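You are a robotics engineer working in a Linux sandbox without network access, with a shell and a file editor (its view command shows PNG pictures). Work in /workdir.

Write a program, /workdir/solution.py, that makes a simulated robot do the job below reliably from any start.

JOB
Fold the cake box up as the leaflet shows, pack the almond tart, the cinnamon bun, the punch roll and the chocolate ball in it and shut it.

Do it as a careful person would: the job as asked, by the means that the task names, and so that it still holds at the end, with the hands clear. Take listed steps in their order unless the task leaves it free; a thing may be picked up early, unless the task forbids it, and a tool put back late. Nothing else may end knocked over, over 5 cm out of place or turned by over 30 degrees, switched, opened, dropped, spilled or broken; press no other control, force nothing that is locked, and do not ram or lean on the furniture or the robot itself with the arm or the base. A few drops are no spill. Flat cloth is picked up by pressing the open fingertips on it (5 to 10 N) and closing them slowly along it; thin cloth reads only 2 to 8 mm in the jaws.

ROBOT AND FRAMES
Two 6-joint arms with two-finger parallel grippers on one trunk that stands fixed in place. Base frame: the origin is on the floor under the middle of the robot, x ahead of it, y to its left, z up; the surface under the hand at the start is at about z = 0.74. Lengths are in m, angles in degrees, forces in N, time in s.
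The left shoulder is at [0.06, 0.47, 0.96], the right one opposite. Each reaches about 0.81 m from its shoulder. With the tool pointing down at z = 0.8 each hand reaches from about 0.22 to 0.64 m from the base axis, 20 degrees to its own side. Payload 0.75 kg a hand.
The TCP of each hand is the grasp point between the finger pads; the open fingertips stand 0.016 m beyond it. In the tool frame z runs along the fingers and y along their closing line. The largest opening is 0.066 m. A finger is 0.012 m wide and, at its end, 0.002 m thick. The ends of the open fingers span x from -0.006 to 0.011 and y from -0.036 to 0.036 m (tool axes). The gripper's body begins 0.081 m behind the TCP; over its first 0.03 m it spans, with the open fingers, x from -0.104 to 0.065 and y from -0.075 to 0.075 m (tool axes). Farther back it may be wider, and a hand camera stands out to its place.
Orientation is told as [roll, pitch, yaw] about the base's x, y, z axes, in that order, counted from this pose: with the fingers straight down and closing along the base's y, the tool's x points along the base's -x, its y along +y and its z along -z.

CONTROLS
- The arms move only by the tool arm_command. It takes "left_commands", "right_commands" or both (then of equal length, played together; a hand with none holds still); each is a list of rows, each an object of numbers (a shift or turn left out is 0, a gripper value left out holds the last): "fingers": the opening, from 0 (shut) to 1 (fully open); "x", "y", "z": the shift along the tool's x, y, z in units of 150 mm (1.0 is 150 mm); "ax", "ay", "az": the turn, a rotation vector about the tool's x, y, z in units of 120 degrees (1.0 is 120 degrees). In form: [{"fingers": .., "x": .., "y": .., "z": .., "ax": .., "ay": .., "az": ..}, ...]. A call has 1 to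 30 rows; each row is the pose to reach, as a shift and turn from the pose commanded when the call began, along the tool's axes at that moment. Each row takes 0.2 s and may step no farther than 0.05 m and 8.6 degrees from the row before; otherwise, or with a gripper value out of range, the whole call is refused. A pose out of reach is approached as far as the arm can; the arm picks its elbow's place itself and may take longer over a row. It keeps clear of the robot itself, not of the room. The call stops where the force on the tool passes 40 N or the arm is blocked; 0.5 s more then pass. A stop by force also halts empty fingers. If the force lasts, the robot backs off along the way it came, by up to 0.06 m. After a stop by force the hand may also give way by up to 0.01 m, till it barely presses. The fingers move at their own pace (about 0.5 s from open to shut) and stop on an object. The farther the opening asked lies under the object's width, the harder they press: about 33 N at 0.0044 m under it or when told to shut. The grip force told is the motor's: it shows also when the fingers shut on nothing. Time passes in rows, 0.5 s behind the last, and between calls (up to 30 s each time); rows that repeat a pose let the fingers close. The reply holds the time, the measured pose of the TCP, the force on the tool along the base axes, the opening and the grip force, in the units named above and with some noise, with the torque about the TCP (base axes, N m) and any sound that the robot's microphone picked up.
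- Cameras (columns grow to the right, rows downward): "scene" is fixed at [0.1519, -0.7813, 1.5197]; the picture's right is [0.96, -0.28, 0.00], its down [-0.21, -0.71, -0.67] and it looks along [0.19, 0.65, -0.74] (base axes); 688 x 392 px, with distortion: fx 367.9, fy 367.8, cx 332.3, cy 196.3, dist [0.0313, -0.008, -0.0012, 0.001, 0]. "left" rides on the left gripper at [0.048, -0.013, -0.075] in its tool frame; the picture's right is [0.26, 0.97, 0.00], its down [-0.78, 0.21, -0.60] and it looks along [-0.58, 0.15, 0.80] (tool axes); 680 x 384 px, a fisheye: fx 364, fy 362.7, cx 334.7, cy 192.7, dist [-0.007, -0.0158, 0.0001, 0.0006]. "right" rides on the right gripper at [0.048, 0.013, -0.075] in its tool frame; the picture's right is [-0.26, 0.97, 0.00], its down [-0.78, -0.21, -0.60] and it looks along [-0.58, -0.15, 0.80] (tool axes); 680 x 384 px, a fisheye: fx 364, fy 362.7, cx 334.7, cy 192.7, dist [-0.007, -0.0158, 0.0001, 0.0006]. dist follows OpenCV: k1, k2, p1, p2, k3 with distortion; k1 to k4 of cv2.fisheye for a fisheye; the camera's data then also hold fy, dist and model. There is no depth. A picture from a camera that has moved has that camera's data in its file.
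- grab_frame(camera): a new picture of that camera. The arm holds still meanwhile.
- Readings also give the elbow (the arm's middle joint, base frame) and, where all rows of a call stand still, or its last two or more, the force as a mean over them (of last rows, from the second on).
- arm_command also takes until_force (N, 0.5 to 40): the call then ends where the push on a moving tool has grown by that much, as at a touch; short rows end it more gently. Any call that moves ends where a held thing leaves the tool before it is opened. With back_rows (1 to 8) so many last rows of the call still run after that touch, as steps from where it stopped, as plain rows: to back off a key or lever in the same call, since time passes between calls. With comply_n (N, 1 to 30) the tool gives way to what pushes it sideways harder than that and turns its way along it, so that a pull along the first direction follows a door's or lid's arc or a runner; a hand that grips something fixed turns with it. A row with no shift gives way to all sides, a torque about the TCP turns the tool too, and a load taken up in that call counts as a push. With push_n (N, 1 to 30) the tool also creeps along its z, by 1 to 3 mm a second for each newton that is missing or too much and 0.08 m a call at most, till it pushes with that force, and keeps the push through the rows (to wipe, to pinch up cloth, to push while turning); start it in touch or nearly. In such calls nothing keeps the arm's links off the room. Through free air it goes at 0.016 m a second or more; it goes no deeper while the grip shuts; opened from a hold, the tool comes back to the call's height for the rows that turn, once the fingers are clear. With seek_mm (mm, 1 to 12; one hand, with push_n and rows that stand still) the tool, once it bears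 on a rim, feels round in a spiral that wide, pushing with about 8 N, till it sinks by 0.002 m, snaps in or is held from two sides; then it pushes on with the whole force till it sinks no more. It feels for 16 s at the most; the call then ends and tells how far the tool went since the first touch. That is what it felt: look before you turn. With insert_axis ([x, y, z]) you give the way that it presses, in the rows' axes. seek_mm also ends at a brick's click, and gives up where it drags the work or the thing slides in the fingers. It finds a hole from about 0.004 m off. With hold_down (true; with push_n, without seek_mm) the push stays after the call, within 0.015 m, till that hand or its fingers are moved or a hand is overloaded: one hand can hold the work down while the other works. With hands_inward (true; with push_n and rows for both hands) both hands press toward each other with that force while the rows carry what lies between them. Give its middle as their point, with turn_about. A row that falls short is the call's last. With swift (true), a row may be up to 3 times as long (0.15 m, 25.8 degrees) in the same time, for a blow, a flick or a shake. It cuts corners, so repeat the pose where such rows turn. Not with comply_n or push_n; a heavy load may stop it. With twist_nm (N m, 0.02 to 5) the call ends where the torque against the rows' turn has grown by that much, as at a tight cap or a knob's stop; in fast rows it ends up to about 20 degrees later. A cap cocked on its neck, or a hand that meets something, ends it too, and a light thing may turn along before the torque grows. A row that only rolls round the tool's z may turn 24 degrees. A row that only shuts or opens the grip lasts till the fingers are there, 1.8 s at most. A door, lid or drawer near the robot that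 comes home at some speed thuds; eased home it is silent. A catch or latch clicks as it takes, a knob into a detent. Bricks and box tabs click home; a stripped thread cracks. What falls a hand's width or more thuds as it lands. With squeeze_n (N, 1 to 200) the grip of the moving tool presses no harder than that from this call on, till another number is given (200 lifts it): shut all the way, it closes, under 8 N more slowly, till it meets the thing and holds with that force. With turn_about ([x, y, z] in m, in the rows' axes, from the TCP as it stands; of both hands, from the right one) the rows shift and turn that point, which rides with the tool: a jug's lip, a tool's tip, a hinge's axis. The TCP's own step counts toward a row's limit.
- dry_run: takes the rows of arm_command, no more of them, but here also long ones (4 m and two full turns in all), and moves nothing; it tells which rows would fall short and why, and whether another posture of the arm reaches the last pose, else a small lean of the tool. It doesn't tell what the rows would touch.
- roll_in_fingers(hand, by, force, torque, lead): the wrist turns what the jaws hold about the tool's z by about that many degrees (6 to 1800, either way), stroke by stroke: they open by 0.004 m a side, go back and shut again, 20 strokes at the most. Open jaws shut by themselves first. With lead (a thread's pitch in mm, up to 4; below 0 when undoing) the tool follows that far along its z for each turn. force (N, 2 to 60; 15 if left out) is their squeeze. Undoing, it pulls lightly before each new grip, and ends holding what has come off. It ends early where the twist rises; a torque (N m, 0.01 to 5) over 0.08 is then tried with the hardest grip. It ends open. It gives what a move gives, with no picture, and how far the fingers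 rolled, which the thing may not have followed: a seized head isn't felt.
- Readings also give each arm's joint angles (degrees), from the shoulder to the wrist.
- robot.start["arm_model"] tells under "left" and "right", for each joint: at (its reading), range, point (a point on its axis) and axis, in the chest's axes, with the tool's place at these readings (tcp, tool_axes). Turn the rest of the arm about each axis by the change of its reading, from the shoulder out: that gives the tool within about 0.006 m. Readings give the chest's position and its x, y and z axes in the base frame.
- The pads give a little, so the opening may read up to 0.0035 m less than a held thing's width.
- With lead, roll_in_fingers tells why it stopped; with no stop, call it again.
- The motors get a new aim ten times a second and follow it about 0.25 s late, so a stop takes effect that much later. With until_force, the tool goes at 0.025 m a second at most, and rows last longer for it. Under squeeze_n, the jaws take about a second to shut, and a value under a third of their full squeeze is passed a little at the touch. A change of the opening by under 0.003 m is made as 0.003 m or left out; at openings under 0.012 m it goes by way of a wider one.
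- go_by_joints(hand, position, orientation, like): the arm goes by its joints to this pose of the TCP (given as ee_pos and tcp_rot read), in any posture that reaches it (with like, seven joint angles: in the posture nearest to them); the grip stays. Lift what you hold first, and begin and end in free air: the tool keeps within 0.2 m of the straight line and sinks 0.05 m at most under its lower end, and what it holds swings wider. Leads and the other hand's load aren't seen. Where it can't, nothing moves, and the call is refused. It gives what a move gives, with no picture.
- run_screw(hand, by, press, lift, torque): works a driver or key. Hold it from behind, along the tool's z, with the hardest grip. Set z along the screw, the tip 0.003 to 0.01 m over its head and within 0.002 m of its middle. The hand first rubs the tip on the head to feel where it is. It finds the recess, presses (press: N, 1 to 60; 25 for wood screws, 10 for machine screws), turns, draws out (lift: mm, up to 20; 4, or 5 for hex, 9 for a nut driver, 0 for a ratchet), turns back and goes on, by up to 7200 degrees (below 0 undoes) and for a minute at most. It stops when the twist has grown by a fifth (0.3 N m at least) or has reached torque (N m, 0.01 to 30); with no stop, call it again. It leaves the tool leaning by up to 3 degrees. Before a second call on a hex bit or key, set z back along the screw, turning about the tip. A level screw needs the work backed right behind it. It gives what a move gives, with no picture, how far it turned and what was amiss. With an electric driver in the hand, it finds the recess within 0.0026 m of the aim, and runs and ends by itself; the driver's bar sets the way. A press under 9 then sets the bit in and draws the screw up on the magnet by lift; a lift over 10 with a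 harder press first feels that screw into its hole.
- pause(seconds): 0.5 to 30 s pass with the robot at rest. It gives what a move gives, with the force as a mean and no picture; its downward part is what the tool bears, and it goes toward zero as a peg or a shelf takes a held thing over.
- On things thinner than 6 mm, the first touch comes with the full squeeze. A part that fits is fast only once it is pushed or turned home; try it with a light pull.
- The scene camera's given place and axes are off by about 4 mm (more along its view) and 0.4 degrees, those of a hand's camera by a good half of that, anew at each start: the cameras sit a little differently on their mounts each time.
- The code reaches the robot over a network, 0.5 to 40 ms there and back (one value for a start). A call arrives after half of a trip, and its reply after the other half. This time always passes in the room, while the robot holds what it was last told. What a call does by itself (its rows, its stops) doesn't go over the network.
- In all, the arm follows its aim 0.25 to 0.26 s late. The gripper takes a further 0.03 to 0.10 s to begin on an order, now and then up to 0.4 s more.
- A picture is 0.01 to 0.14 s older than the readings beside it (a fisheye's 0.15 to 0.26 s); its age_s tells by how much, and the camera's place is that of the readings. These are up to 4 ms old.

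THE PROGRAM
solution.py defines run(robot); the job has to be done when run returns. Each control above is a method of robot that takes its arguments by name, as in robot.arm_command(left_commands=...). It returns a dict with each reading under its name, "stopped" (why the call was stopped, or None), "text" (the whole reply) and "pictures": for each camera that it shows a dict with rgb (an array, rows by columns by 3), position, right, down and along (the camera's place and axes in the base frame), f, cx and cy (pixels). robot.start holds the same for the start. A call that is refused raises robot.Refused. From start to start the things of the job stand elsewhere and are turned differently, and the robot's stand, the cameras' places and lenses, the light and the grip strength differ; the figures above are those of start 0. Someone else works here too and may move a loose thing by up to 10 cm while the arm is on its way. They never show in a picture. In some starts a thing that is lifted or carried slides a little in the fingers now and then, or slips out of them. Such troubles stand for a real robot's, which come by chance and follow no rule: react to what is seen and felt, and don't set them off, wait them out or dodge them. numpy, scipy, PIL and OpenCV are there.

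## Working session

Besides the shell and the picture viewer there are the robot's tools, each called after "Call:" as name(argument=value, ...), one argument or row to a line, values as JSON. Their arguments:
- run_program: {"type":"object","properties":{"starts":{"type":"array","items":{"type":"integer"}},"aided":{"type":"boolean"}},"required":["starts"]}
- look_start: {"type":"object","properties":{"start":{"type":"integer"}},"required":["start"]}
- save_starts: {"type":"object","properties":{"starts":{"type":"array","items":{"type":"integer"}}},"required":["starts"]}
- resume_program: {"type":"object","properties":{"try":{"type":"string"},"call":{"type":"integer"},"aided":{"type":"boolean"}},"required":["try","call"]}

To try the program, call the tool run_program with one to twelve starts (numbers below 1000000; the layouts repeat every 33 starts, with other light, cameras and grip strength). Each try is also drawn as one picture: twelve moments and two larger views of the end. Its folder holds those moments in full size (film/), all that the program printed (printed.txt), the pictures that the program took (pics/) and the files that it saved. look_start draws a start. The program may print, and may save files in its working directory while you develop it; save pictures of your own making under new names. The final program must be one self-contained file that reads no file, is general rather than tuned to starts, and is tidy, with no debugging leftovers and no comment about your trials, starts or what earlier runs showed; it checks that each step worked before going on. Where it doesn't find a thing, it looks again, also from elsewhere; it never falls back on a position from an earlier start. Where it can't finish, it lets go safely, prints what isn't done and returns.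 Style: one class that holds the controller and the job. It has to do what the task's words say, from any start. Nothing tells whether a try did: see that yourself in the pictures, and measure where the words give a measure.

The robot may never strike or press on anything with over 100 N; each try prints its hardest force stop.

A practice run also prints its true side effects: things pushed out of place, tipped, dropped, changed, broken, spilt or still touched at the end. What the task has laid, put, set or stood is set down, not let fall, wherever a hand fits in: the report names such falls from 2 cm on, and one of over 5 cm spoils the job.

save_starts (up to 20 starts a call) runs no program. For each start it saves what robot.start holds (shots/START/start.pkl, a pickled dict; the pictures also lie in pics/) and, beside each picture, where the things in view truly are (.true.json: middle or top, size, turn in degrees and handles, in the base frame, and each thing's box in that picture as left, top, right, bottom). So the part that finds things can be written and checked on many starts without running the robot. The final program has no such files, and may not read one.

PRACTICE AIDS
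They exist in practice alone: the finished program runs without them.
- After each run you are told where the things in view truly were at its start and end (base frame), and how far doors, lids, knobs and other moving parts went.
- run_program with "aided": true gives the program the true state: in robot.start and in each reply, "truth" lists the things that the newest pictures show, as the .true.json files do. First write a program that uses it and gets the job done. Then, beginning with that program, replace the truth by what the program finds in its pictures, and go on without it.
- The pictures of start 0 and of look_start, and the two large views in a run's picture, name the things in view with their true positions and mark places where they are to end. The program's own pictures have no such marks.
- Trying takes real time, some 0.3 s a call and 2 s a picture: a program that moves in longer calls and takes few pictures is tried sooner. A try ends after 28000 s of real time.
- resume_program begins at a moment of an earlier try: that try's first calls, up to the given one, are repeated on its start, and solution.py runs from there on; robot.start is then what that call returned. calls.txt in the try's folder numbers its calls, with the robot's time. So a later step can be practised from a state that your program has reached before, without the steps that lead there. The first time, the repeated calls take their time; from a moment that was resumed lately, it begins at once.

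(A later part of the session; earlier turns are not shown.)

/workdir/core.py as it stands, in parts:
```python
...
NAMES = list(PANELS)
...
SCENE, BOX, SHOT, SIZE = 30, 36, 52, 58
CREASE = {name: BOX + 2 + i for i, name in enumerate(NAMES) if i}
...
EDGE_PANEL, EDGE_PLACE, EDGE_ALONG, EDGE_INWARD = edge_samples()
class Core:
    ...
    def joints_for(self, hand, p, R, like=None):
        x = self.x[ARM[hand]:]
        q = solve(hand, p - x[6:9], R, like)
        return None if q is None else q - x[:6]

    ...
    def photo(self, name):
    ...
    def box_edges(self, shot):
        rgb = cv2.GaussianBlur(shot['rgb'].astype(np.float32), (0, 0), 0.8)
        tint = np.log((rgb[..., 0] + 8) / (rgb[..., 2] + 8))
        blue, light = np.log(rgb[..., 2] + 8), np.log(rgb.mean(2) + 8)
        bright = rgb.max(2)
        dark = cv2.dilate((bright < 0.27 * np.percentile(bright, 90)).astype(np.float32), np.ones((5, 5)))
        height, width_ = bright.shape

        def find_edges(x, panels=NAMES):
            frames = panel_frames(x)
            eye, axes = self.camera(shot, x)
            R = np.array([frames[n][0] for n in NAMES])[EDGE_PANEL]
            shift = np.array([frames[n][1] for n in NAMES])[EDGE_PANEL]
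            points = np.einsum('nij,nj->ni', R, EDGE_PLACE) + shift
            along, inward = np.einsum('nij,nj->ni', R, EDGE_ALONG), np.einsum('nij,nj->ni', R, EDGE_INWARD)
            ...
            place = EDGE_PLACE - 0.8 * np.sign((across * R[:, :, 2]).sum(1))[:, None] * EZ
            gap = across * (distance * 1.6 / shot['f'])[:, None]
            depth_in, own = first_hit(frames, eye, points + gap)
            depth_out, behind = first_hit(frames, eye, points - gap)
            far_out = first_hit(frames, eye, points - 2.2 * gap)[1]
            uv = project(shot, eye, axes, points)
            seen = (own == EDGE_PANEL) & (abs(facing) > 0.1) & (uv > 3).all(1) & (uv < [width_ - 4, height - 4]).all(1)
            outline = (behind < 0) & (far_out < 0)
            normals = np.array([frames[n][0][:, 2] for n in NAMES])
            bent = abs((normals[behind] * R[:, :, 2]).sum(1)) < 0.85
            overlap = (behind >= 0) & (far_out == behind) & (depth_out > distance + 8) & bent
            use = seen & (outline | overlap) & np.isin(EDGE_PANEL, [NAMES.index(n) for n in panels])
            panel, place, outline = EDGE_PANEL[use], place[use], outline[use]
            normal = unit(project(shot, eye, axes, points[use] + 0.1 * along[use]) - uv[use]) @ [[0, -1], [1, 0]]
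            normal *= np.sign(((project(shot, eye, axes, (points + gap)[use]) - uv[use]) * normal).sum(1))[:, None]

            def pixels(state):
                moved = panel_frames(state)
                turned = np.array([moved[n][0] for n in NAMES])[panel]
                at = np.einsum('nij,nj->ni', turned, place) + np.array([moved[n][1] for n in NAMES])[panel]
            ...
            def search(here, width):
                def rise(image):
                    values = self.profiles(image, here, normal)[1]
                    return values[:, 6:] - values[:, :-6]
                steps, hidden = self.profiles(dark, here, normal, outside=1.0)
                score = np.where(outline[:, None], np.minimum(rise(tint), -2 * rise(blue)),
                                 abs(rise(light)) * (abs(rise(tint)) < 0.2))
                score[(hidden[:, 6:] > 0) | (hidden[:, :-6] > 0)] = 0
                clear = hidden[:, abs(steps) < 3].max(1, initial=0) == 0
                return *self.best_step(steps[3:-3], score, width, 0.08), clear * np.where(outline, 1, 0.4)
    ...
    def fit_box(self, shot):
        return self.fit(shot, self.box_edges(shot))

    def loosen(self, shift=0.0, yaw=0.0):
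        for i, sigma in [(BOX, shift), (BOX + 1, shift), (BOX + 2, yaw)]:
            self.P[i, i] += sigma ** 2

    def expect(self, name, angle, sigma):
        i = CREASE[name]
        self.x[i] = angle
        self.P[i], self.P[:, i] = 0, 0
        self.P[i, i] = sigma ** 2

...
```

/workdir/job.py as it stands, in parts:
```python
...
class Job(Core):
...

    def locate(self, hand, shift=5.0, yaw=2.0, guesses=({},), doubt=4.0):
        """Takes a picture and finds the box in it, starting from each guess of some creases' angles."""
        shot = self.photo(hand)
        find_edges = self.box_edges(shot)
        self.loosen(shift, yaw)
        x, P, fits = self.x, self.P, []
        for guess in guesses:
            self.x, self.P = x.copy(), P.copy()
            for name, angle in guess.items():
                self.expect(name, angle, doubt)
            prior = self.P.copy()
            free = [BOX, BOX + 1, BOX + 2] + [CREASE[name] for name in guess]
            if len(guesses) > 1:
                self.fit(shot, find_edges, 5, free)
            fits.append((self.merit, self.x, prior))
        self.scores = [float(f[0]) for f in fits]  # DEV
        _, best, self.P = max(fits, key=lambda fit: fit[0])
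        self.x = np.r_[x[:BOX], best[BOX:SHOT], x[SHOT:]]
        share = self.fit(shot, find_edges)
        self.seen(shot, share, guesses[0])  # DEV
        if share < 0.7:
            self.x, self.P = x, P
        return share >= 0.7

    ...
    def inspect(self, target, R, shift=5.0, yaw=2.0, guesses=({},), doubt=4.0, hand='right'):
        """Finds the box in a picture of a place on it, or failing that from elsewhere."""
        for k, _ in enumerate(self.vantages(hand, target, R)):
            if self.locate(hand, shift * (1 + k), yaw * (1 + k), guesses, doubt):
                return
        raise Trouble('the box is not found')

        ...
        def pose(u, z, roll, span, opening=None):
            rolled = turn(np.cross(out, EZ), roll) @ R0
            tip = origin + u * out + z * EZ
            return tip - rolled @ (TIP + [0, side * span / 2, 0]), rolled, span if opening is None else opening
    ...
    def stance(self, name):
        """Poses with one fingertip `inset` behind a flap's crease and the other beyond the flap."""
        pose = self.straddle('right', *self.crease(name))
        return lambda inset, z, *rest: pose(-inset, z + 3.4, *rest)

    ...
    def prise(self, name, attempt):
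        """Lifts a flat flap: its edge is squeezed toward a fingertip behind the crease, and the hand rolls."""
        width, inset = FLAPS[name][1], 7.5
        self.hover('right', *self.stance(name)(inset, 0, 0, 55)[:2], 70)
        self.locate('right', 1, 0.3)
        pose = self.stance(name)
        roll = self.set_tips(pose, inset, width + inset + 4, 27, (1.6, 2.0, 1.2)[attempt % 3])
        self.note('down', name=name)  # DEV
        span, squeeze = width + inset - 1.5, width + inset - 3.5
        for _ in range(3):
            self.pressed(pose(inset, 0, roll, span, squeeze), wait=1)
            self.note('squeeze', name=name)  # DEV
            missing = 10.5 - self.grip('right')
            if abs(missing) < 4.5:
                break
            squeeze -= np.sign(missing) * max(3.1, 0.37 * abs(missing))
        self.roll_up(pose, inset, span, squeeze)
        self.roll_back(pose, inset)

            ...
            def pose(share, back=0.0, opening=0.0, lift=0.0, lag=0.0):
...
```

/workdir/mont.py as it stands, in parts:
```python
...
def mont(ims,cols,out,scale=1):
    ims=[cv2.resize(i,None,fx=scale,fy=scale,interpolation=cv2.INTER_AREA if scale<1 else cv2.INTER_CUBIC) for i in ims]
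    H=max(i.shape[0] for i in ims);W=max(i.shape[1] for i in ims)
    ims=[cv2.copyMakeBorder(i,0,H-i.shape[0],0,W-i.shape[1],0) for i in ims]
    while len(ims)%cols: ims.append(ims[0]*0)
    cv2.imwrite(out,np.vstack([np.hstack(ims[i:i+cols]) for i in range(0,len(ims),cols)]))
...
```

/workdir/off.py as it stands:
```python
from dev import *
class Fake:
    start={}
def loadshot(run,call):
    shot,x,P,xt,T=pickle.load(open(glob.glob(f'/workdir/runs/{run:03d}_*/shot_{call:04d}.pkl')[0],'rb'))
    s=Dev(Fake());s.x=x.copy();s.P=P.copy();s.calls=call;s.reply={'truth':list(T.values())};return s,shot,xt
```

View /workdir/v/a.png

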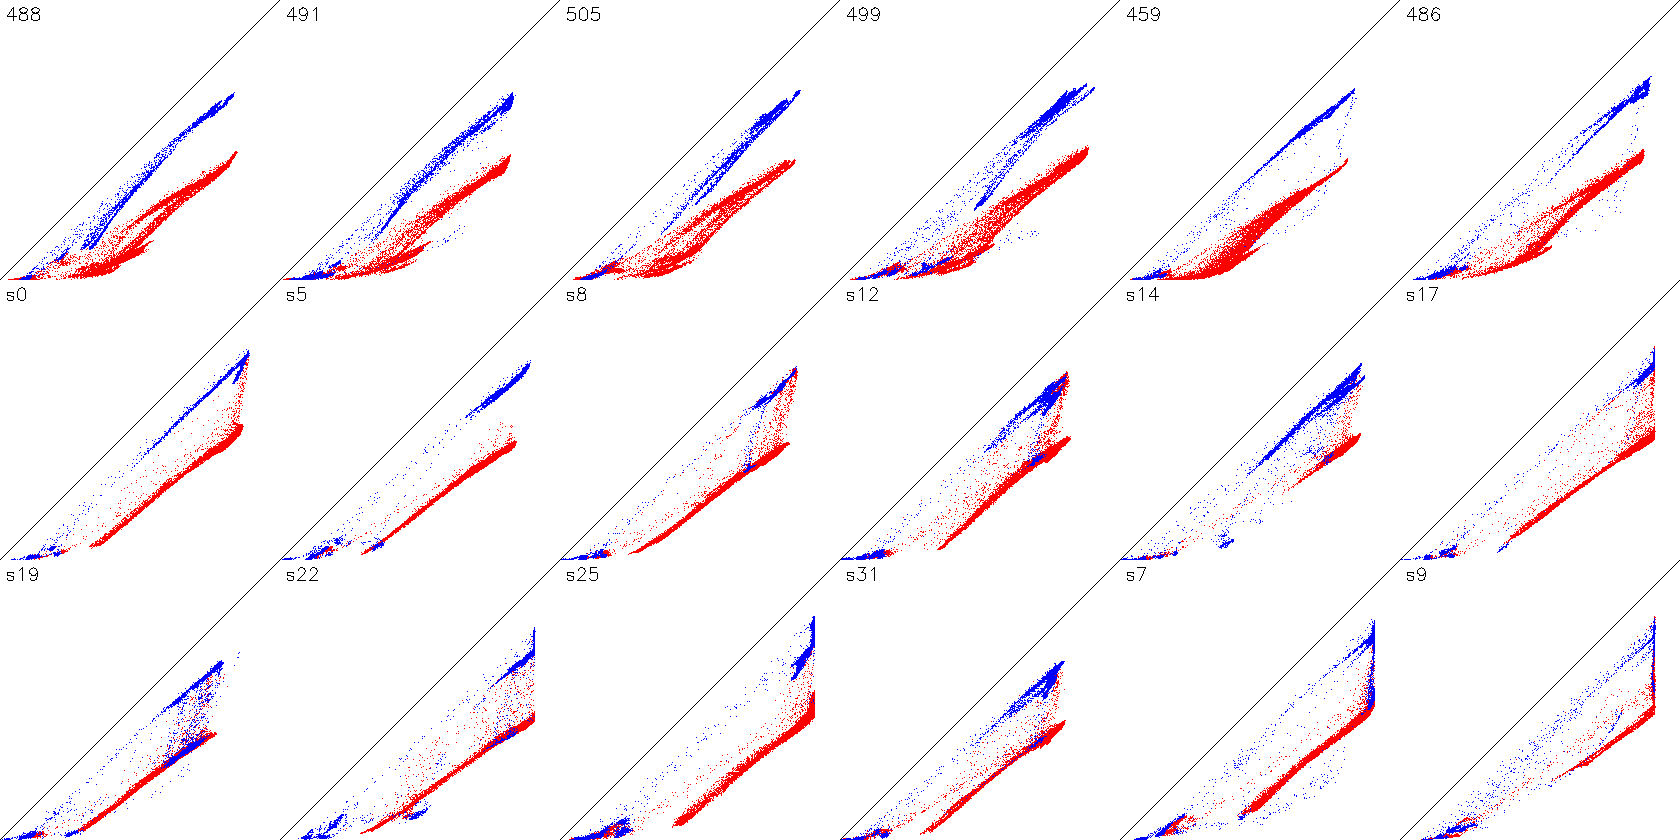

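```bash
cd /workdir && cp core.py core_v5.py && cat > t4.py <<'E'
import sys
from off import *
rng=np.random.default_rng(0);E=[];t0=time.time()
for f in sorted(glob.glob('runs/0[345]*/shot_*.pkl')):
    run,call=int(f[5:8]),int(f[-8:-4])
    if run not in (42,44,47,50,51): continue
    s,shot,xt=loadshot(run,call)
    if shot['name']!='right': continue
    s.x[BOX:SHOT]=xt[BOX:SHOT];s.x[BOX:BOX+3]+=rng.normal(size=3)*[4,4,1.5];s.loosen(5,2)
    for n,i in CREASE.items():
        if abs(xt[i])>2: s.expect(n,xt[i]+rng.normal()*2,3)
    sh=s.fit_box(shot);e=(s.x-xt)[BOX:SHOT];E.append([sh,*e[:3],abs(e[3:]).max()])
    if sh<.75 or abs(e[:2]).max()>2.5: print(run,call,round(sh,2),e[:3],NAMES[1+abs(e[3:]).argmax()],abs(e[3:]).max().round(1))
E=np.array(E);np.set_printoptions(precision=2);print(len(E),E.mean(0),E.std(0),time.time()-t0)
E
python3 t4.py | tail -30
python3 - <<'E'
s=open('core.py').read()
a=s.index("        tint = np.log((rgb[..., 0] + 8)")
b=s.index("        height, width_ = bright.shape")
s=s[:a]+'''        brown, blue = (0.73 * rgb[..., 0] - rgb[..., 2]) / 120, rgb[..., 2] / 120
        light, bright = np.log(rgb.mean(2) + 8), rgb.max(2)
        dark = cv2.erode((bright < 0.27 * np.percentile(bright, 90)).astype(np.float32), np.ones((3, 3)))
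        dark = cv2.dilate(dark, np.ones((7, 7)))
'''+s[b:]
s=s.replace("""            normals = np.array([frames[n][0][:, 2] for n in NAMES])
            bent = abs((normals[behind] * R[:, :, 2]).sum(1)) < 0.85
            overlap = (behind >= 0) & (far_out == behind) & (depth_out > distance + 8) & bent
""","""            # In front of flat card an upright panel shows as darker.
            level = np.array([abs(frames[n][0][2, 2]) for n in NAMES])
            overlap = (behind >= 0) & (far_out == behind) & (depth_out > distance + 8) & (level[behind] > level[EDGE_PANEL] + 0.4)
""")
s=s.replace("""                score = np.where(outline[:, None], np.minimum(rise(tint), -2 * rise(blue)),
                                 abs(rise(light)) * (abs(rise(tint)) < 0.2))
""","""                score = np.where(outline[:, None], np.minimum(rise(brown), -rise(blue)), -rise(light))
""")
open('core.py','w').write(s)
E
echo; python3 t4.py | tail -30
```

```text
44 334 0.64 [-1.6 -0.5 -0.3] ear+ 3.0
50 470 0.96 [ 0.3 -2.9  0.2] top 3.8
91 [0.9  0.08 0.28 0.04 3.45] [0.07 0.83 0.87 0.19 1.62] 16.74556827545166

44 317 0.74 [-2.   0.2 -0.2] heel+ 3.1
44 334 0.71 [-1.8 -0.  -0.4] heel+ 2.4
47 300 0.75 [-1.3  0.3 -0.1] heel+ 1.7
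47 384 0.92 [-2.7 -0.  -0.2] heel+ 2.9
50 594 0.88 [0.9 2.6 0.2] ear- 4.9
91 [ 0.92 -0.09  0.29  0.01  2.72] [0.06 0.91 0.66 0.15 1.54] 14.972325086593628
```

```bash
cd /workdir && python3 - <<'E'
s=open('job.py').read()
s=s.replace('''    def locate(self, hand, shift=5.0, yaw=2.0, guesses=({},), doubt=4.0):
        """Takes a picture and finds the box in it, starting from each guess of some creases' angles."""
        shot = self.photo(hand)
''','''    def locate(self, shot, shift=5.0, yaw=2.0, guesses=({},), doubt=4.0):
        """Finds the box in a picture, starting from each guess of some creases' angles."""
''')
s=s.replace("self.locate(hand, shift * (1 + k)","self.locate(self.photo(hand), shift * (1 + k)")
s=s.replace("self.locate('right', 1, 0.3)","self.locate(self.photo('right'), 1, 0.3)")
open('job.py','w').write(s)
s=open('core.py').read()
s=s.replace("""        for i, sigma in [(BOX, shift), (BOX + 1, shift), (BOX + 2, yaw)]:
""","""        standing = [(i, 1.5) for i in CREASE.values() if abs(self.x[i]) > 8 and self.P[i, i] < 9]
        for i, sigma in [(BOX, shift), (BOX + 1, shift), (BOX + 2, yaw)] + standing:
""")
open('core.py','w').write(s)
E
cat > t5.py <<'E'
from off import *
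from mont import mont
os.chdir('/workdir/v')
for f in glob.glob('fit_*'): os.remove(f)
for run,call,n in ((51,476,'heel+'),(51,488,'heel+'),(51,491,'heel+'),(51,494,'heel-'),(51,505,'heel-'),(51,515,'heel-'),(51,527,'heel-'),(51,537,'heel-'),(50,473,'heel+'),(50,509,'heel-'),(50,519,'heel-'),(50,499,'heel-')):
    s,shot,xt=loadshot(run,call)
    if run==50: s.x[BOX:SHOT]=xt[BOX:SHOT]
    s.locate(shot,8,4,[{n:a} for a in (80,55,25,-10,-35)],10)
mont([cv2.imread(f) for f in sorted(glob.glob('fit_*'))][1:7],3,'a.png',.46)
E
python3 t5.py
```

```text
[476] see right 0.91 box [ 387.4 -126.2  180. ] err [0.2 0.6 0.1] {'top': (90, 86), 'heel+': (-36, -37)} [125.2, 126.80000000000001, 140.8, 198.0, 200.0]
[488] see right 0.89 box [ 386.  -122.3  181.6] err [ 0.7 -0.1 -0.3] {'top': (89, 86), 'heel+': (81, 82)} [178.0, 163.6, 138.8, 102.0, 94.0]
[491] see right 0.97 box [ 384.7 -121.7  181.8] err [-0.5  0.4 -0.1] {'top': (90, 86), 'inner': (90, 94), 'heel+': (80, 82)} [316.8, 316.8, 292.79999999999995, 290.79999999999995, 248.8]
[494] see right 0.99 box [ 385.9 -121.7  181.9] err [0.6 0.4 0. ] {'top': (90, 86), 'heel+': (75, 82), 'heel-': (-19, -20)} [157.20000000000002, 160.4, 155.6, 234.0, 234.0]
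[505] see right 0.96 box [ 392.4 -111.1  176.3] err [0.4 0.4 0.2] {'top': (90, 86), 'heel-': (79, 80)} [182.0, 177.60000000000002, 134.39999999999998, 100.8, 98.8]
[515] see right 0.99 box [ 392.7 -110.9  176.4] err [0.3 0.3 0.1] {'top': (90, 86), 'inner': (90, 94), 'heel+': (75, 82), 'heel-': (81, 82)} [201.2, 180.39999999999998, 152.8, 120.0, 120.0]
[527] see right 1.00 box [405.8 -99.9 168.2] err [0.3 0.7 0.2] {'top': (90, 86), 'inner': (90, 94), 'heel-': (76, 77)} [176.8, 182.0, 148.8, 102.8, 100.8]
[537] see right 0.97 box [ 406.  -100.3  168.3] err [0.2 0.2 0.3] {'top': (90, 86), 'inner': (90, 94), 'heel+': (77, 81), 'heel-': (85, 86)} [190.8, 176.39999999999998, 148.8, 116.0, 116.0]
[473] see right 0.96 box [ 386.5 -125.7  179.9] err [-0.6  1.  -0.1] {'heel+': (-33, -37)} [316.4, 316.4, 310.0, 304.0, 333.59999999999997]
[509] see right 0.98 box [435.6 -99.4 152.9] err [-0.2  1.1  0.2] {'heel-': (58, 59)} [202.0, 202.0, 155.2, 132.0, 132.0]
[519] see right 0.96 box [444.5 -97.1 148.2] err [0.  1.5 0.2] {'heel-': (74, 81)} [184.8, 176.8, 152.0, 138.0, 138.0]
[499] see right 0.97 box [436.7 -99.8 152.8] err [ 0.8  0.6 -0. ] {'heel-': (58, 59)} [176.8, 180.0, 156.0, 154.39999999999992, 111.6]
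```

Call:
resume_program(
  try="050_start28",
  call=470,
  aided=true,
)

```text
start 28: the program crashed; ended at 975 s after 334 calls; force stops 1, the hardest at 50 N; side effects: none; picture: runs/052_start28/film.png
truly, at the start (base frame, m): cake box middle [0.349, -0.249, 0.741], turned 167.0 degrees; almond tart middle [0.412, 0.036, 0.752], turned 81.0 degrees; cake box inside top [0.349, -0.25, 0.742], turned 167.0 degrees; cinnamon bun middle [0.583, 0.078, 0.753], turned -101.0 degrees; punch roll middle [0.266, 0.167, 0.752], turned 53.0 degrees; chocolate ball middle [0.298, 0.084, 0.756], turned -142.0 degrees; cake box right side middle [0.242, -0.225, 0.741], turned to -0.0 degrees (shut 90.0, open 0.0); cake box front wall middle [0.374, -0.138, 0.741], turned to -0.0 degrees (shut 90.0, open 0.0); cake box back wall middle [0.324, -0.359, 0.741], turned to -0.0 degrees (shut 90.0, open 0.0); cake box left side middle [0.456, -0.273, 0.741], turned to -0.0 degrees (shut 90.0, open 0.0); cake box right front ear middle [0.267, -0.113, 0.741], turned to -0.0 degrees (shut 90.0, open 0.0); cake box inner wall middle [0.386, -0.083, 0.741], turned to -0.0 degrees (shut 90.0, open 0.0); cake box wall top middle [0.38, -0.111, 0.741], turned to -0.0 degrees (shut 90.0, open 0.0); cake box right back ear middle [0.218, -0.334, 0.741], turned to 0.0 degrees (shut 90.0, open 0.0); cake box left front ear middle [0.481, -0.162, 0.741], turned to -0.0 degrees (shut 90.0, open 0.0); cake box left back ear middle [0.431, -0.382, 0.741], turned to 0.0 degrees (shut 90.0, open 0.0)
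truly, at the end (base frame, m): cake box middle [0.331, -0.124, 0.741], turned 170.0 degrees; almond tart middle [0.412, 0.042, 0.752], turned 77.0 degrees; cake box inside top [0.331, -0.125, 0.742], turned 170.0 degrees; cinnamon bun middle [0.583, 0.078, 0.753], turned -101.0 degrees; punch roll middle [0.266, 0.167, 0.752], turned 53.0 degrees; chocolate ball middle [0.298, 0.084, 0.756], turned -142.0 degrees; cake box left lid wing middle [0.392, -0.364, 0.744], turned to 9.6 degrees (shut 90.0, open 0.0); cake box lid middle [0.294, -0.343, 0.741], turned to 0.0 degrees (shut 90.0, open 0.0); cake box left back ear middle [0.371, -0.221, 0.766], turned to 81.0 degrees (shut 90.0, open 0.0); cake box lid flap middle [0.276, -0.447, 0.741], turned to 0.3 degrees (shut 90.0, open 0.0); cake box back wall middle [0.312, -0.235, 0.741], turned to -0.0 degrees (shut 90.0, open 0.0); cake box right lid wing middle [0.206, -0.332, 0.76], turned to 66.6 degrees (shut 90.0, open 0.0); cake box right back ear middle [0.261, -0.202, 0.766], turned to 81.7 degrees (shut 90.0, open 0.0); cake box left side middle [0.413, -0.137, 0.767], turned to 91.4 degrees (shut 90.0, open 0.0); cake box right side middle [0.249, -0.11, 0.767], turned to 91.4 degrees (shut 90.0, open 0.0); cake box inner wall middle [0.345, -0.043, 0.768], turned to 93.7 degrees (shut 90.0, open 0.0)
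truly, parts that move: cake box right side turns from 90 (shut) to 0 (open) degrees: -0 at the start, -0 to 91.5 on the way, 91.4 at the end; cake box front wall turns from 90 (shut) to 0 (open) degrees: -0 at the start, -0 to 89.5 on the way, 89.5 at the end; cake box back wall turns from 90 (shut) to 0 (open) degrees: -0 at the start, -1.3 to 0.9 on the way, -0 at the end; cake box left side turns from 90 (shut) to 0 (open) degrees: -0 at the start, -0 to 91.5 on the way, 91.4 at the end; cake box right front ear turns from 90 (shut) to 0 (open) degrees: -0 at the start, -0 to 89.6 on the way, 89.6 at the end; cake box inner wall turns from 90 (shut) to 0 (open) degrees: -0 at the start, -0 to 93.7 on the way, 93.7 at the end; cake box wall top turns from 90 (shut) to 0 (open) degrees: -0 at the start, -0 to 85.5 on the way, 85.4 at the end; cake box right back ear turns from 90 (shut) to 0 (open) degrees: 0 at the start, -36.7 to 159.9 on the way, 81.7 at the end
4.7, 2.7) out (42.1, 13.8) op 48.1 g 9.4 F 2,23 | 26.7
[777] wing- rolled: in (-4.4, 3.1) out (38.0, 23.3) op 47.0 g 6.9 F -5,24 | 40.6
[778] wing- rolled: in (-5.0, 3.3) out (32.7, 29.5) op 45.9 g 3.8 F -0,24 | 51.1
[779] STOP stopped in row 3 (right hand): the held thing left the tool; the commanded pose is now the measured one: tips [-81.  236.    4.6] [-110.5  236.3   33.1] op 41.0 g 3.9 F [3. 1. 4.] | box [ 339.5 -123.1  171.2] 0 side+ 91 side- 91 heel+ 82 heel- 81 wing+ 67 wing- 56
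[780] wing- rolled: in (0.7, 4.2) out (30.2, 32.7) op 41.0 g 4.2 F -1,26 | 55.8
[782] STOP out of reach, approached as far as the arm can: row 4 (row 4: the arm can't take that pose from this posture; short by 0.004 m and 2.0 degrees): tips [-81.5 235.1   3.1] [-139.1  233.    31.6] op 64.3 g 0.0 F [ 3.  5. 16.] | box [ 339.5 -123.1  171.2] 0 side+ 91 side- 91 heel+ 82 heel- 81 wing+ 67 wing- 25
[787] see right 0.76 box [ 360.  -122.   170.7] err [22.2  0.6 -0.1] {'heel+': (78, 82), 'wing+': (62, 67), 'wing-': (22, 25)} [74.8, 72.8, 96.8, 102.8, -143.6, -162.0, -115.59999999999998]
[795] wing- down: in (13.9, 2.5) out (69.8, 2.4) op 55.9 g 0.0 F -2,23 | 0.3
[796] wing- closed: in (14.4, 2.2) out (62.2, 2.1) op 47.8 g 0.8 F 1,24 | 0.2
[797] wing- closed: in (14.4, 2.5) out (59.5, 2.3) op 45.1 g 0.6 F 4,24 | 0.2
[798] wing- closed: in (14.3, 2.1) out (55.3, 2.0) op 41.0 g 0.6 F 3,24 | 0.2
[799] wing- closed: in (14.5, 2.4) out (52.8, 2.2) op 38.3 g 0.7 F 2,25 | 0.2
[800] wing- closed: in (14.5, 2.1) out (50.1, 2.1) op 35.6 g 0.9 F 2,26 | 0.2
[801] wing- slid: in (15.3, 2.3) out (27.7, 2.3) op 12.4 g 1.8 F 4,24 | 0.1
[802] wing- rolled: in (15.2, 3.0) out (23.5, 6.4) op 8.9 g 0.0 F -2,20 | 0.1
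[803] STOP out of reach, approached as far as the arm can: row 1 (row 1: the arm can't take that pose from this posture; short by 0.005 m and 2.0 degrees): tips [-95.5 233.6   3.2] [-103.7  233.7    6.9] op 8.9 g 0.1 F [ 1.  1. 18.] | box [ 340.3 -121.3  170.7] 0 side+ 91 side- 91 heel+ 82 heel- 81 wing+ 67
Traceback (most recent call last):
  File "solution.py", line 9, in run
    s.lift_flap('wing-');s.save()
    ~~~~~~~~~~~^^^^^^^^^
  File "/workdir/job.py", line 310, in lift_flap
    raise Trouble(f'the {name} does not come up')
core.Trouble: the wing- does not come up
```

```bash
cd /workdir && sed -e 's/| box.*side- 9[0-9]//' -e 's/; the commanded pose is now the measured one//' -e 's/approached as far as the arm can//' -e 's/\.[0-9]\{6,\}//g' runs/052_start28/printed.txt | cut -c1-190 | sed -n 8,125p | grep -v closed
```

```text
[497] bent: tips [-69.8  50.9  39. ] [-68.8  51.2  39. ] op 1.1 g 24.4 F [7. 6. 3.]  heel+ 82 heel- 158
[503] see right 0.99 box [ 392.9 -114.7  176.1] err [-0.1  0.2  0.2] {'top': (89, 86), 'heel-': (81, 81)} [205, 205, 178.8]
checkpoint  503 t 628.6
[508] pinched: tips [-82.2  -0.7  38.6] [-83.   -0.7  38.6] op 0.8 g 28.8 F [-5. -6.  1.]  heel+ 82 heel- 81
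[509] carried: tips [-82.1  -0.5  37.9] [-82.9  -0.5  37.9] op 0.8 g 29.0 F [-2. -3.  5.]  heel+ 82 heel- 81
[514] see right 0.99 box [ 387.8 -127.5  179.7] err [-0.8  0.2 -0. ] {'top': (90, 86), 'inner': (90, 94)} 
checkpoint  514 t 641.7
[517] see right 0.95 box [ 388.5 -127.7  179.5] err [-0.1  0.  -0.2] {'top': (89, 86), 'wing+': (0, 1)} 
[520] see right 0.87 box [ 389.2 -127.9  179.3] err [ 0.6 -0.3 -0.4] {'inner': (90, 94)} 
[529] wing+ down: in (-2.5, 2.4) out (52.0, 0.7) op 54.5 g 0.1 F 1,29 | 0.6
[530] wing+ squeeze: in (-2.8, 2.6) out (46.8, 0.8) op 49.7 g 5.5 F 3,30 | 0.6
[531] wing+ squeeze: in (-2.8, 2.6) out (43.8, 0.9) op 46.7 g 6.2 F 2,28 | 0.6
[532] wing+ rolled: in (-3.1, 3.0) out (41.7, 14.0) op 46.2 g 4.8 F 6,23 | 17.4
[533] wing+ rolled: in (-2.2, 3.3) out (38.1, 23.0) op 44.8 g 8.6 F 9,22 | 29.9
[534] wing+ rolled: in (-2.1, 3.6) out (33.7, 29.6) op 44.3 g 6.8 F 9,25 | 40.1
[535] wing+ rolled: in (-0.7, 3.7) out (29.4, 34.2) op 42.9 g 6.5 F 10,22 | 47.7
[542] see right 0.93 box [ 387.6 -125.3  179.9] err [ 0.4  0.8 -0.1] {'top': (89, 86), 'heel+': (78, 82), 'wing+': (11, 20)} [318, 332, 330, 284.4, 248, 246.4, 239]
[551] wing+ down: in (-5.8, 2.5) out (51.2, 2.5) op 57.0 g 0.0 F 2,28 | 20.0
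[555] wing+ rolled: in (-5.3, 3.1) out (38.5, 14.0) op 45.1 g 4.1 F 6,21 | 35.6
[556] wing+ rolled: in (-4.8, 3.0) out (34.4, 21.9) op 43.5 g 9.6 F 8,26 | 48.8
[557] wing+ rolled: in (-4.9, 3.7) out (29.6, 28.4) op 42.4 g 6.6 F 8,25 | 59.7
[558] wing+ rolled: in (-5.2, 4.1) out (24.2, 33.1) op 41.3 g 5.9 F 6,22 | 69.9
[565] see right 0.94 box [ 386.6 -125.9  180. ] err [ 0.4  0.3 -0.1] {'heel+': (79, 82), 'wing+': (31, 33)} [292.4, 300.4, 330.0, 338.0, 316.0, 248.0, 248.0]
[573] wing+ down: in (-5.7, 2.7) out (47.2, 2.9) op 52.9 g 0.1 F 4,25 | 33.2
[578] wing+ slid: in (-5.5, 2.5) out (7.2, 2.6) op 12.7 g 0.3 F 6,28 | 76.4
[579] wing+ rolled: in (-5.5, 3.1) out (3.5, 6.7) op 9.7 g 0.0 F 6,24 | 101.1
[580] wing+ rolled: in (-5.8, 3.6) out (-1.6, 7.8) op 5.9 g 0.1 F 6,23 | 126.5
[581] wing+ rolled: in (-5.1, 2.8) out (5.3, 3.6) op 10.5 g 0.1 F 2,20 | 82.6
[587] see right 0.96 box [ 391.9 -124.1  180.5] err [ 0.7  1.2 -0.2] {'side+': (88, 92), 'heel+': (78, 82), 'wing+': (68, 67)} [206, 208, 208, 212, 228.0, 292.8, 292.8]
checkpoint  587 t 726.2
[590] see right 0.99 box [ 394.4 -124.6  180.5] err [ 3.1  0.1 -0.2] {'side+': (88, 92), 'heel+': (78, 82), 'wing-': (2, 1)} 
[593] see right 0.96 box [ 392.1 -124.4  180.7] err [0.8 0.3 0. ] {'heel+': (78, 82)} 
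[600] wing- down: in (-10.3, 2.2) out (45.6, 0.4) op 55.9 g 0.0 F -5,27 | 0.6
[601] wing- squeeze: in (-9.9, 2.2) out (44.3, 0.6) op 54.3 g 17.5 F 5,29 | 0.9
[602] STOP out of reach, : row 1 (row 1: the arm can't take that pose from this posture; short by 0.0 m and 4.0 degrees): tips [-76.4 238.    3.1] [-127.6  236.9    1.5] op 51.3 g 0.1 F [-3.
[603] STOP stopped in row 2 (right hand): the force on the tool passed its limit at 50 N (the readings are from after the stop); the commanded pose is now the me: tips [-76.4 238.1   3.1] [-
[608] see right 1.00 box [ 393.8 -123.7  179.9] err [ 3.5  0.9 -0. ] {'heel+': (78, 82), 'wing-': (3, 1)} [204.0, 200.0, 196.0, 192.0, -168.0, -158.4, -112.8]
[611] see right 0.96 box [ 390.8 -123.6  180.1] err [0.5 1.  0.2] {'heel+': (78, 82), 'wing+': (64, 67)} 
[619] wing- down: in (-5.0, 2.1) out (50.1, 0.2) op 55.1 g 0.2 F -7,28 | 1.0
[620] wing- squeeze: in (-4.7, 2.0) out (45.5, 0.2) op 50.2 g 6.7 F 5,26 | 1.0
[621] wing- rolled: in (-4.9, 2.4) out (42.7, 13.7) op 48.9 g 2.3 F 6,26 | 18.2
[622] wing- rolled: in (-4.4, 2.9) out (38.6, 23.8) op 47.8 g 8.1 F -4,25 | 32.0
[623] wing- rolled: in (-4.5, 3.4) out (31.1, 28.0) op 43.2 g 0.1 F -2,22 | 11.3
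[624] wing- rolled: in (-5.0, 3.5) out (26.0, 32.9) op 42.7 g 0.0 F 2,24 | 11.3
[626] STOP out of reach, : row 3 (row 3: the arm can't take that pose from this posture; short by 0.008 m and 2.0 degrees): tips [-75.9 233.7   3.5] [-128.8  232.8   37.7] op 62.9 g 0.0 F [ 
[631] see right 0.98 box [ 397.  -125.2  179.7] err [7.4 0.4 0.2] {'heel+': (78, 82), 'wing+': (62, 67), 'wing-': (7, 11)} [170.8, 174.0, 174.0, 170.0, -168.0, -148.4, -114]
[634] see right 0.73 box [ 390.6 -124.5  179.9] err [1.  1.1 0.4] {'heel+': (78, 82), 'wing+': (62, 67), 'wing-': (0, 11)} 
[641] wing- down: in (-8.9, 2.1) out (47.3, 0.6) op 56.2 g 0.3 F 0,27 | 11.3
[642] wing- squeeze: in (-8.6, 2.0) out (43.7, 0.2) op 52.4 g 12.4 F 4,30 | 11.3
[643] wing- rolled: in (-8.8, 2.6) out (41.2, 14.0) op 51.3 g 8.3 F 4,24 | 29.5
[644] wing- rolled: in (-9.0, 2.9) out (36.2, 24.2) op 50.0 g 4.4 F -7,27 | 44.7
[645] wing- rolled: in (-7.1, 3.5) out (30.9, 30.1) op 46.4 g 2.0 F 2,14 | 54.3
[646] wing- rolled: in (0.4, 3.9) out (30.0, 32.0) op 40.8 g 4.8 F 6,19 | 57.6
[648] STOP out of reach, : row 3 (row 3: the arm can't take that pose from this posture; short by 0.006 m and 2.0 degrees): tips [-81.1 235.7   3.4] [-134.9  233.9   37.1] op 63.5 g 0.0 F [ 
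[653] see right 0.97 box [ 404.8 -124.2  178.3] err [20.4  1.1 -0.1] {'heel+': (78, 82), 'wing+': (63, 67), 'wing-': (20, 26)} [138.8, 158.8, 178.8, 178.8, 187, -146.4, -100]
[661] wing- down: in (11.6, 2.6) out (68.3, 2.5) op 56.7 g 0.0 F 2,24 | 0.2
[667] wing- slid: in (18.6, 2.4) out (30.2, 2.5) op 11.6 g 0.0 F 7,21 | 0.2
[668] wing- rolled: in (18.6, 2.8) out (26.3, 5.9) op 8.4 g 0.1 F 4,20 | 0.2
[669] STOP out of reach, : row 2 (row 2: the arm can't take that pose from this posture; short by 0.008 m and 2.0 degrees): tips [-99.  234.9   3.3] [-106.4  235.1    7.5] op 8.6 g 0.1 F [ 2
[674] see right 0.97 box [ 372.4 -123.1  177. ] err [1.2 0.9 0.3] {'heel+': (78, 82), 'wing+': (62, 67), 'heel-': (78, 81), 'wing-': (1, 10)} [210.0, 159.6, 154, 137.2, 123.6, 127.6, 131.6]
[677] see right 0.73 box [ 371.6 -123.3  177.2] err [0.3 0.6 0.5] {'heel+': (78, 82), 'wing+': (61, 67), 'heel-': (77, 81), 'wing-': (0, 10)} 
[684] wing- down: in (-6.2, 2.3) out (50.0, 0.8) op 56.2 g 1.7 F -0,27 | 9.6
[685] wing- squeeze: in (-6.3, 2.2) out (43.8, 0.4) op 50.2 g 6.6 F -1,31 | 9.6
[686] wing- rolled: in (-6.5, 2.4) out (41.3, 13.7) op 49.1 g 3.0 F -0,27 | 27.4
[687] wing- rolled: in (-3.8, 3.1) out (38.2, 23.5) op 46.7 g 4.4 F -7,22 | 40.8
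[688] wing- rolled: in (-1.0, 3.3) out (34.0, 28.0) op 42.9 g 2.4 F 2,15 | 48.3
[689] wing- rolled: in (0.1, 3.7) out (29.9, 32.2) op 41.3 g 12.9 F 7,20 | 56.0
[691] STOP out of reach, : row 3 (row 3: the arm can't take that pose from this posture; short by 0.005 m and 2.0 degrees): tips [-81.1 234.4   3.6] [-134.9  234.    36.7] op 63.2 g 0.0 F [-
[696] see right 0.94 box [ 378.6 -123.6  176.7] err [14.4  1.3 -0. ] {'heel+': (78, 82), 'wing+': (62, 67), 'heel-': (78, 81), 'wing-': (14, 23)} [159, 169, 170.8, 168.8, 168.8, -172.4, -115
[704] wing- down: in (7.8, 2.3) out (65.0, 2.4) op 57.2 g 0.0 F -2,23 | 0.4
[710] wing- slid: in (12.5, 2.5) out (24.1, 2.6) op 11.6 g 0.1 F 6,20 | 0.2
[711] wing- rolled: in (12.3, 3.1) out (20.0, 6.2) op 8.4 g 0.1 F 2,18 | 0.2
[712] wing- rolled: in (11.2, 3.4) out (17.6, 9.6) op 8.9 g 0.1 F 6,27 | 0.2
[713] STOP out of reach, : row 3 (row 3: the arm can't take that pose from this posture; short by 0.006 m and 2.0 degrees): tips [-92.3 233.1   3.1] [-101.3  232.9    8.4] op 10.5 g 0.0 F [-
[718] see right 0.82 box [ 360.6 -125.2  174.6] err [ 2.6 -0.   0.4] {'heel+': (78, 82), 'wing+': (62, 67), 'heel-': (78, 81), 'wing-': (3, 10)} [153.2, 149, 141.2, 115, 85, 77, -117.6]
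[721] see right 0.74 box [ 358.  -124.9  174.7] err [0.  0.3 0.5] {'heel+': (78, 82), 'wing+': (62, 67), 'heel-': (77, 81), 'wing-': (0, 10)} 
[729] wing- down: in (-5.5, 2.4) out (50.1, 0.5) op 55.6 g 0.2 F -6,28 | 9.5
[730] wing- squeeze: in (-5.2, 2.3) out (44.1, 0.6) op 49.4 g 5.5 F 3,28 | 9.5
[731] wing- squeeze: in (-5.1, 2.0) out (43.8, 0.2) op 48.9 g 11.7 F 1,28 | 9.6
[732] wing- rolled: in (-5.1, 2.5) out (41.4, 13.6) op 47.8 g 9.3 F 2,24 | 27.4
[733] wing- rolled: in (-4.7, 3.1) out (37.5, 23.8) op 47.0 g 6.0 F -7,26 | 42.1
[734] wing- rolled: in (-5.3, 3.2) out (32.3, 29.5) op 45.9 g 3.2 F -2,25 | 52.1
[735] wing- rolled: in (1.2, 4.2) out (30.6, 32.4) op 40.8 g 4.2 F 1,22 | 56.2
[742] see right 0.77 box [ 375.3 -123.5  173.4] err [20.3  0.5 -0.1] {'heel+': (78, 82), 'wing+': (62, 67), 'wing-': (19, 23)} [80, 82, 92, 102, -155.6, -159.2, -107]
[750] wing- down: in (8.4, 2.4) out (64.8, 2.1) op 56.4 g 0.1 F 3,24 | 0.5
[756] wing- slid: in (16.6, 2.3) out (27.7, 2.4) op 11.1 g 0.0 F 11,18 | 0.1
[757] wing- rolled: in (16.3, 3.2) out (28.3, 8.1) op 13.0 g 0.1 F 7,16 | 0.1
[758] STOP out of reach, : row 1 (row 1: the arm can't take that pose from this posture; short by 0.006 m and 2.0 degrees): tips [-96.3 236.9   3.2] [-103.2  236.9    6.3] op 7.6 g 0.0 F [-5
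[763] see right 0.88 box [ 341.8 -123.7  172.2] err [1.7 0.4 0.5] {'heel+': (78, 82), 'wing+': (62, 67), 'heel-': (77, 81), 'wing-': (2, 10)} [181.6, 167.6, 115, 111.6, 93.6, 97.6, 89.6]
[766] see right 0.73 box [ 340.4 -124.2  172.2] err [ 0.3 -0.2  0.5] {'inner': (90, 94), 'heel+': (78, 82), 'wing+': (62, 67), 'heel-': (77, 81), 'wing-': (0, 10)} 
[773] wing- down: in (-5.0, 2.2) out (50.0, 1.0) op 55.1 g 0.1 F -1,25 | 9.5
[774] wing- squeeze: in (-4.6, 2.1) out (44.4, 0.8) op 49.1 g 2.9 F 3,31 | 9.7
[775] wing- squeeze: in (-4.5, 2.1) out (44.1, 0.8) op 48.6 g 11.5 F 1,32 | 9.7
[776] wing- rolled: in (-4.7, 2.7) out (42.1, 13.8) op 48.1 g 9.4 F 2,23 | 26.7
[777] wing- rolled: in (-4.4, 3.1) out (38.0, 23.3) op 47.0 g 6.9 F -5,24 | 40.6
[778] wing- rolled: in (-5.0, 3.3) out (32.7, 29.5) op 45.9 g 3.8 F -0,24 | 51.1
```

```bash
cd /workdir && python3 mont.py 52 fit 3 0.4 542,565,590,634,653,742 && cp v/a.png v/b.png && python3 lay.py && cat > t6.py <<'E'
from off import *
s,shot,xt=loadshot(52,590)
for name in ('wing-','side-','wing+','flap'):
  for b in ((390,-130,180),(390,-40,180),(390,-130,200),(390,-130,160),(390,-200,180),(340,-130,180)):
    s.x[BOX:BOX+3]=b;pose=s.stance(name);print(name,b,[s.joints_for('right',*pose(7,0,r,50)[:2])[3:5].round().astype(int).tolist() for r in (0,14,26,36,45,55)])
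E
python3 t6.py
```

```text
wing- (390, -130, 180) [[0, 44], [-9, 24], [-49, 9], [-128, 13], [-146, 27], [-152, 45]]
wing- (390, -40, 180) [[0, 48], [-12, 30], [-44, 17], [-92, 18], [-118, 27], [-129, 41]]
wing- (390, -130, 200) [[0, 57], [2, 34], [7, 15], [102, 1], [167, 15], [172, 32]]
wing- (390, -130, 160) [[0, 33], [-26, 19], [-76, 17], [-103, 27], [-112, 38], [-115, 52]]
wing- (390, -200, 180) [[0, 42], [-3, 21], [-35, 3], [-162, 12], [-168, 28], [-170, 47]]
wing- (340, -130, 180) [[0, 37], [-13, 18], [-81, 8], [-136, 19], [-146, 34], [-149, 52]]
side- (390, -130, 180) [[0, 63], [-13, 45], [-32, 34], [-56, 31], [-78, 33], [-95, 41]]Traceback (most recent call last):
  File "/workdir/t6.py", line 5, in <module>
    s.x[BOX:BOX+3]=b;pose=s.stance(name);print(name,b,[s.joints_for('right',*pose(7,0,r,50)[:2])[3:5].round().astype(int).tolist() for r in (0,14,26,36,45,55)])
                                                       ~~~~~~~~~~~~~~~~~~~~~~~~~~~~~~~~~~~~~~~~~^^^^^
TypeError: 'NoneType' object is not subscriptable
```

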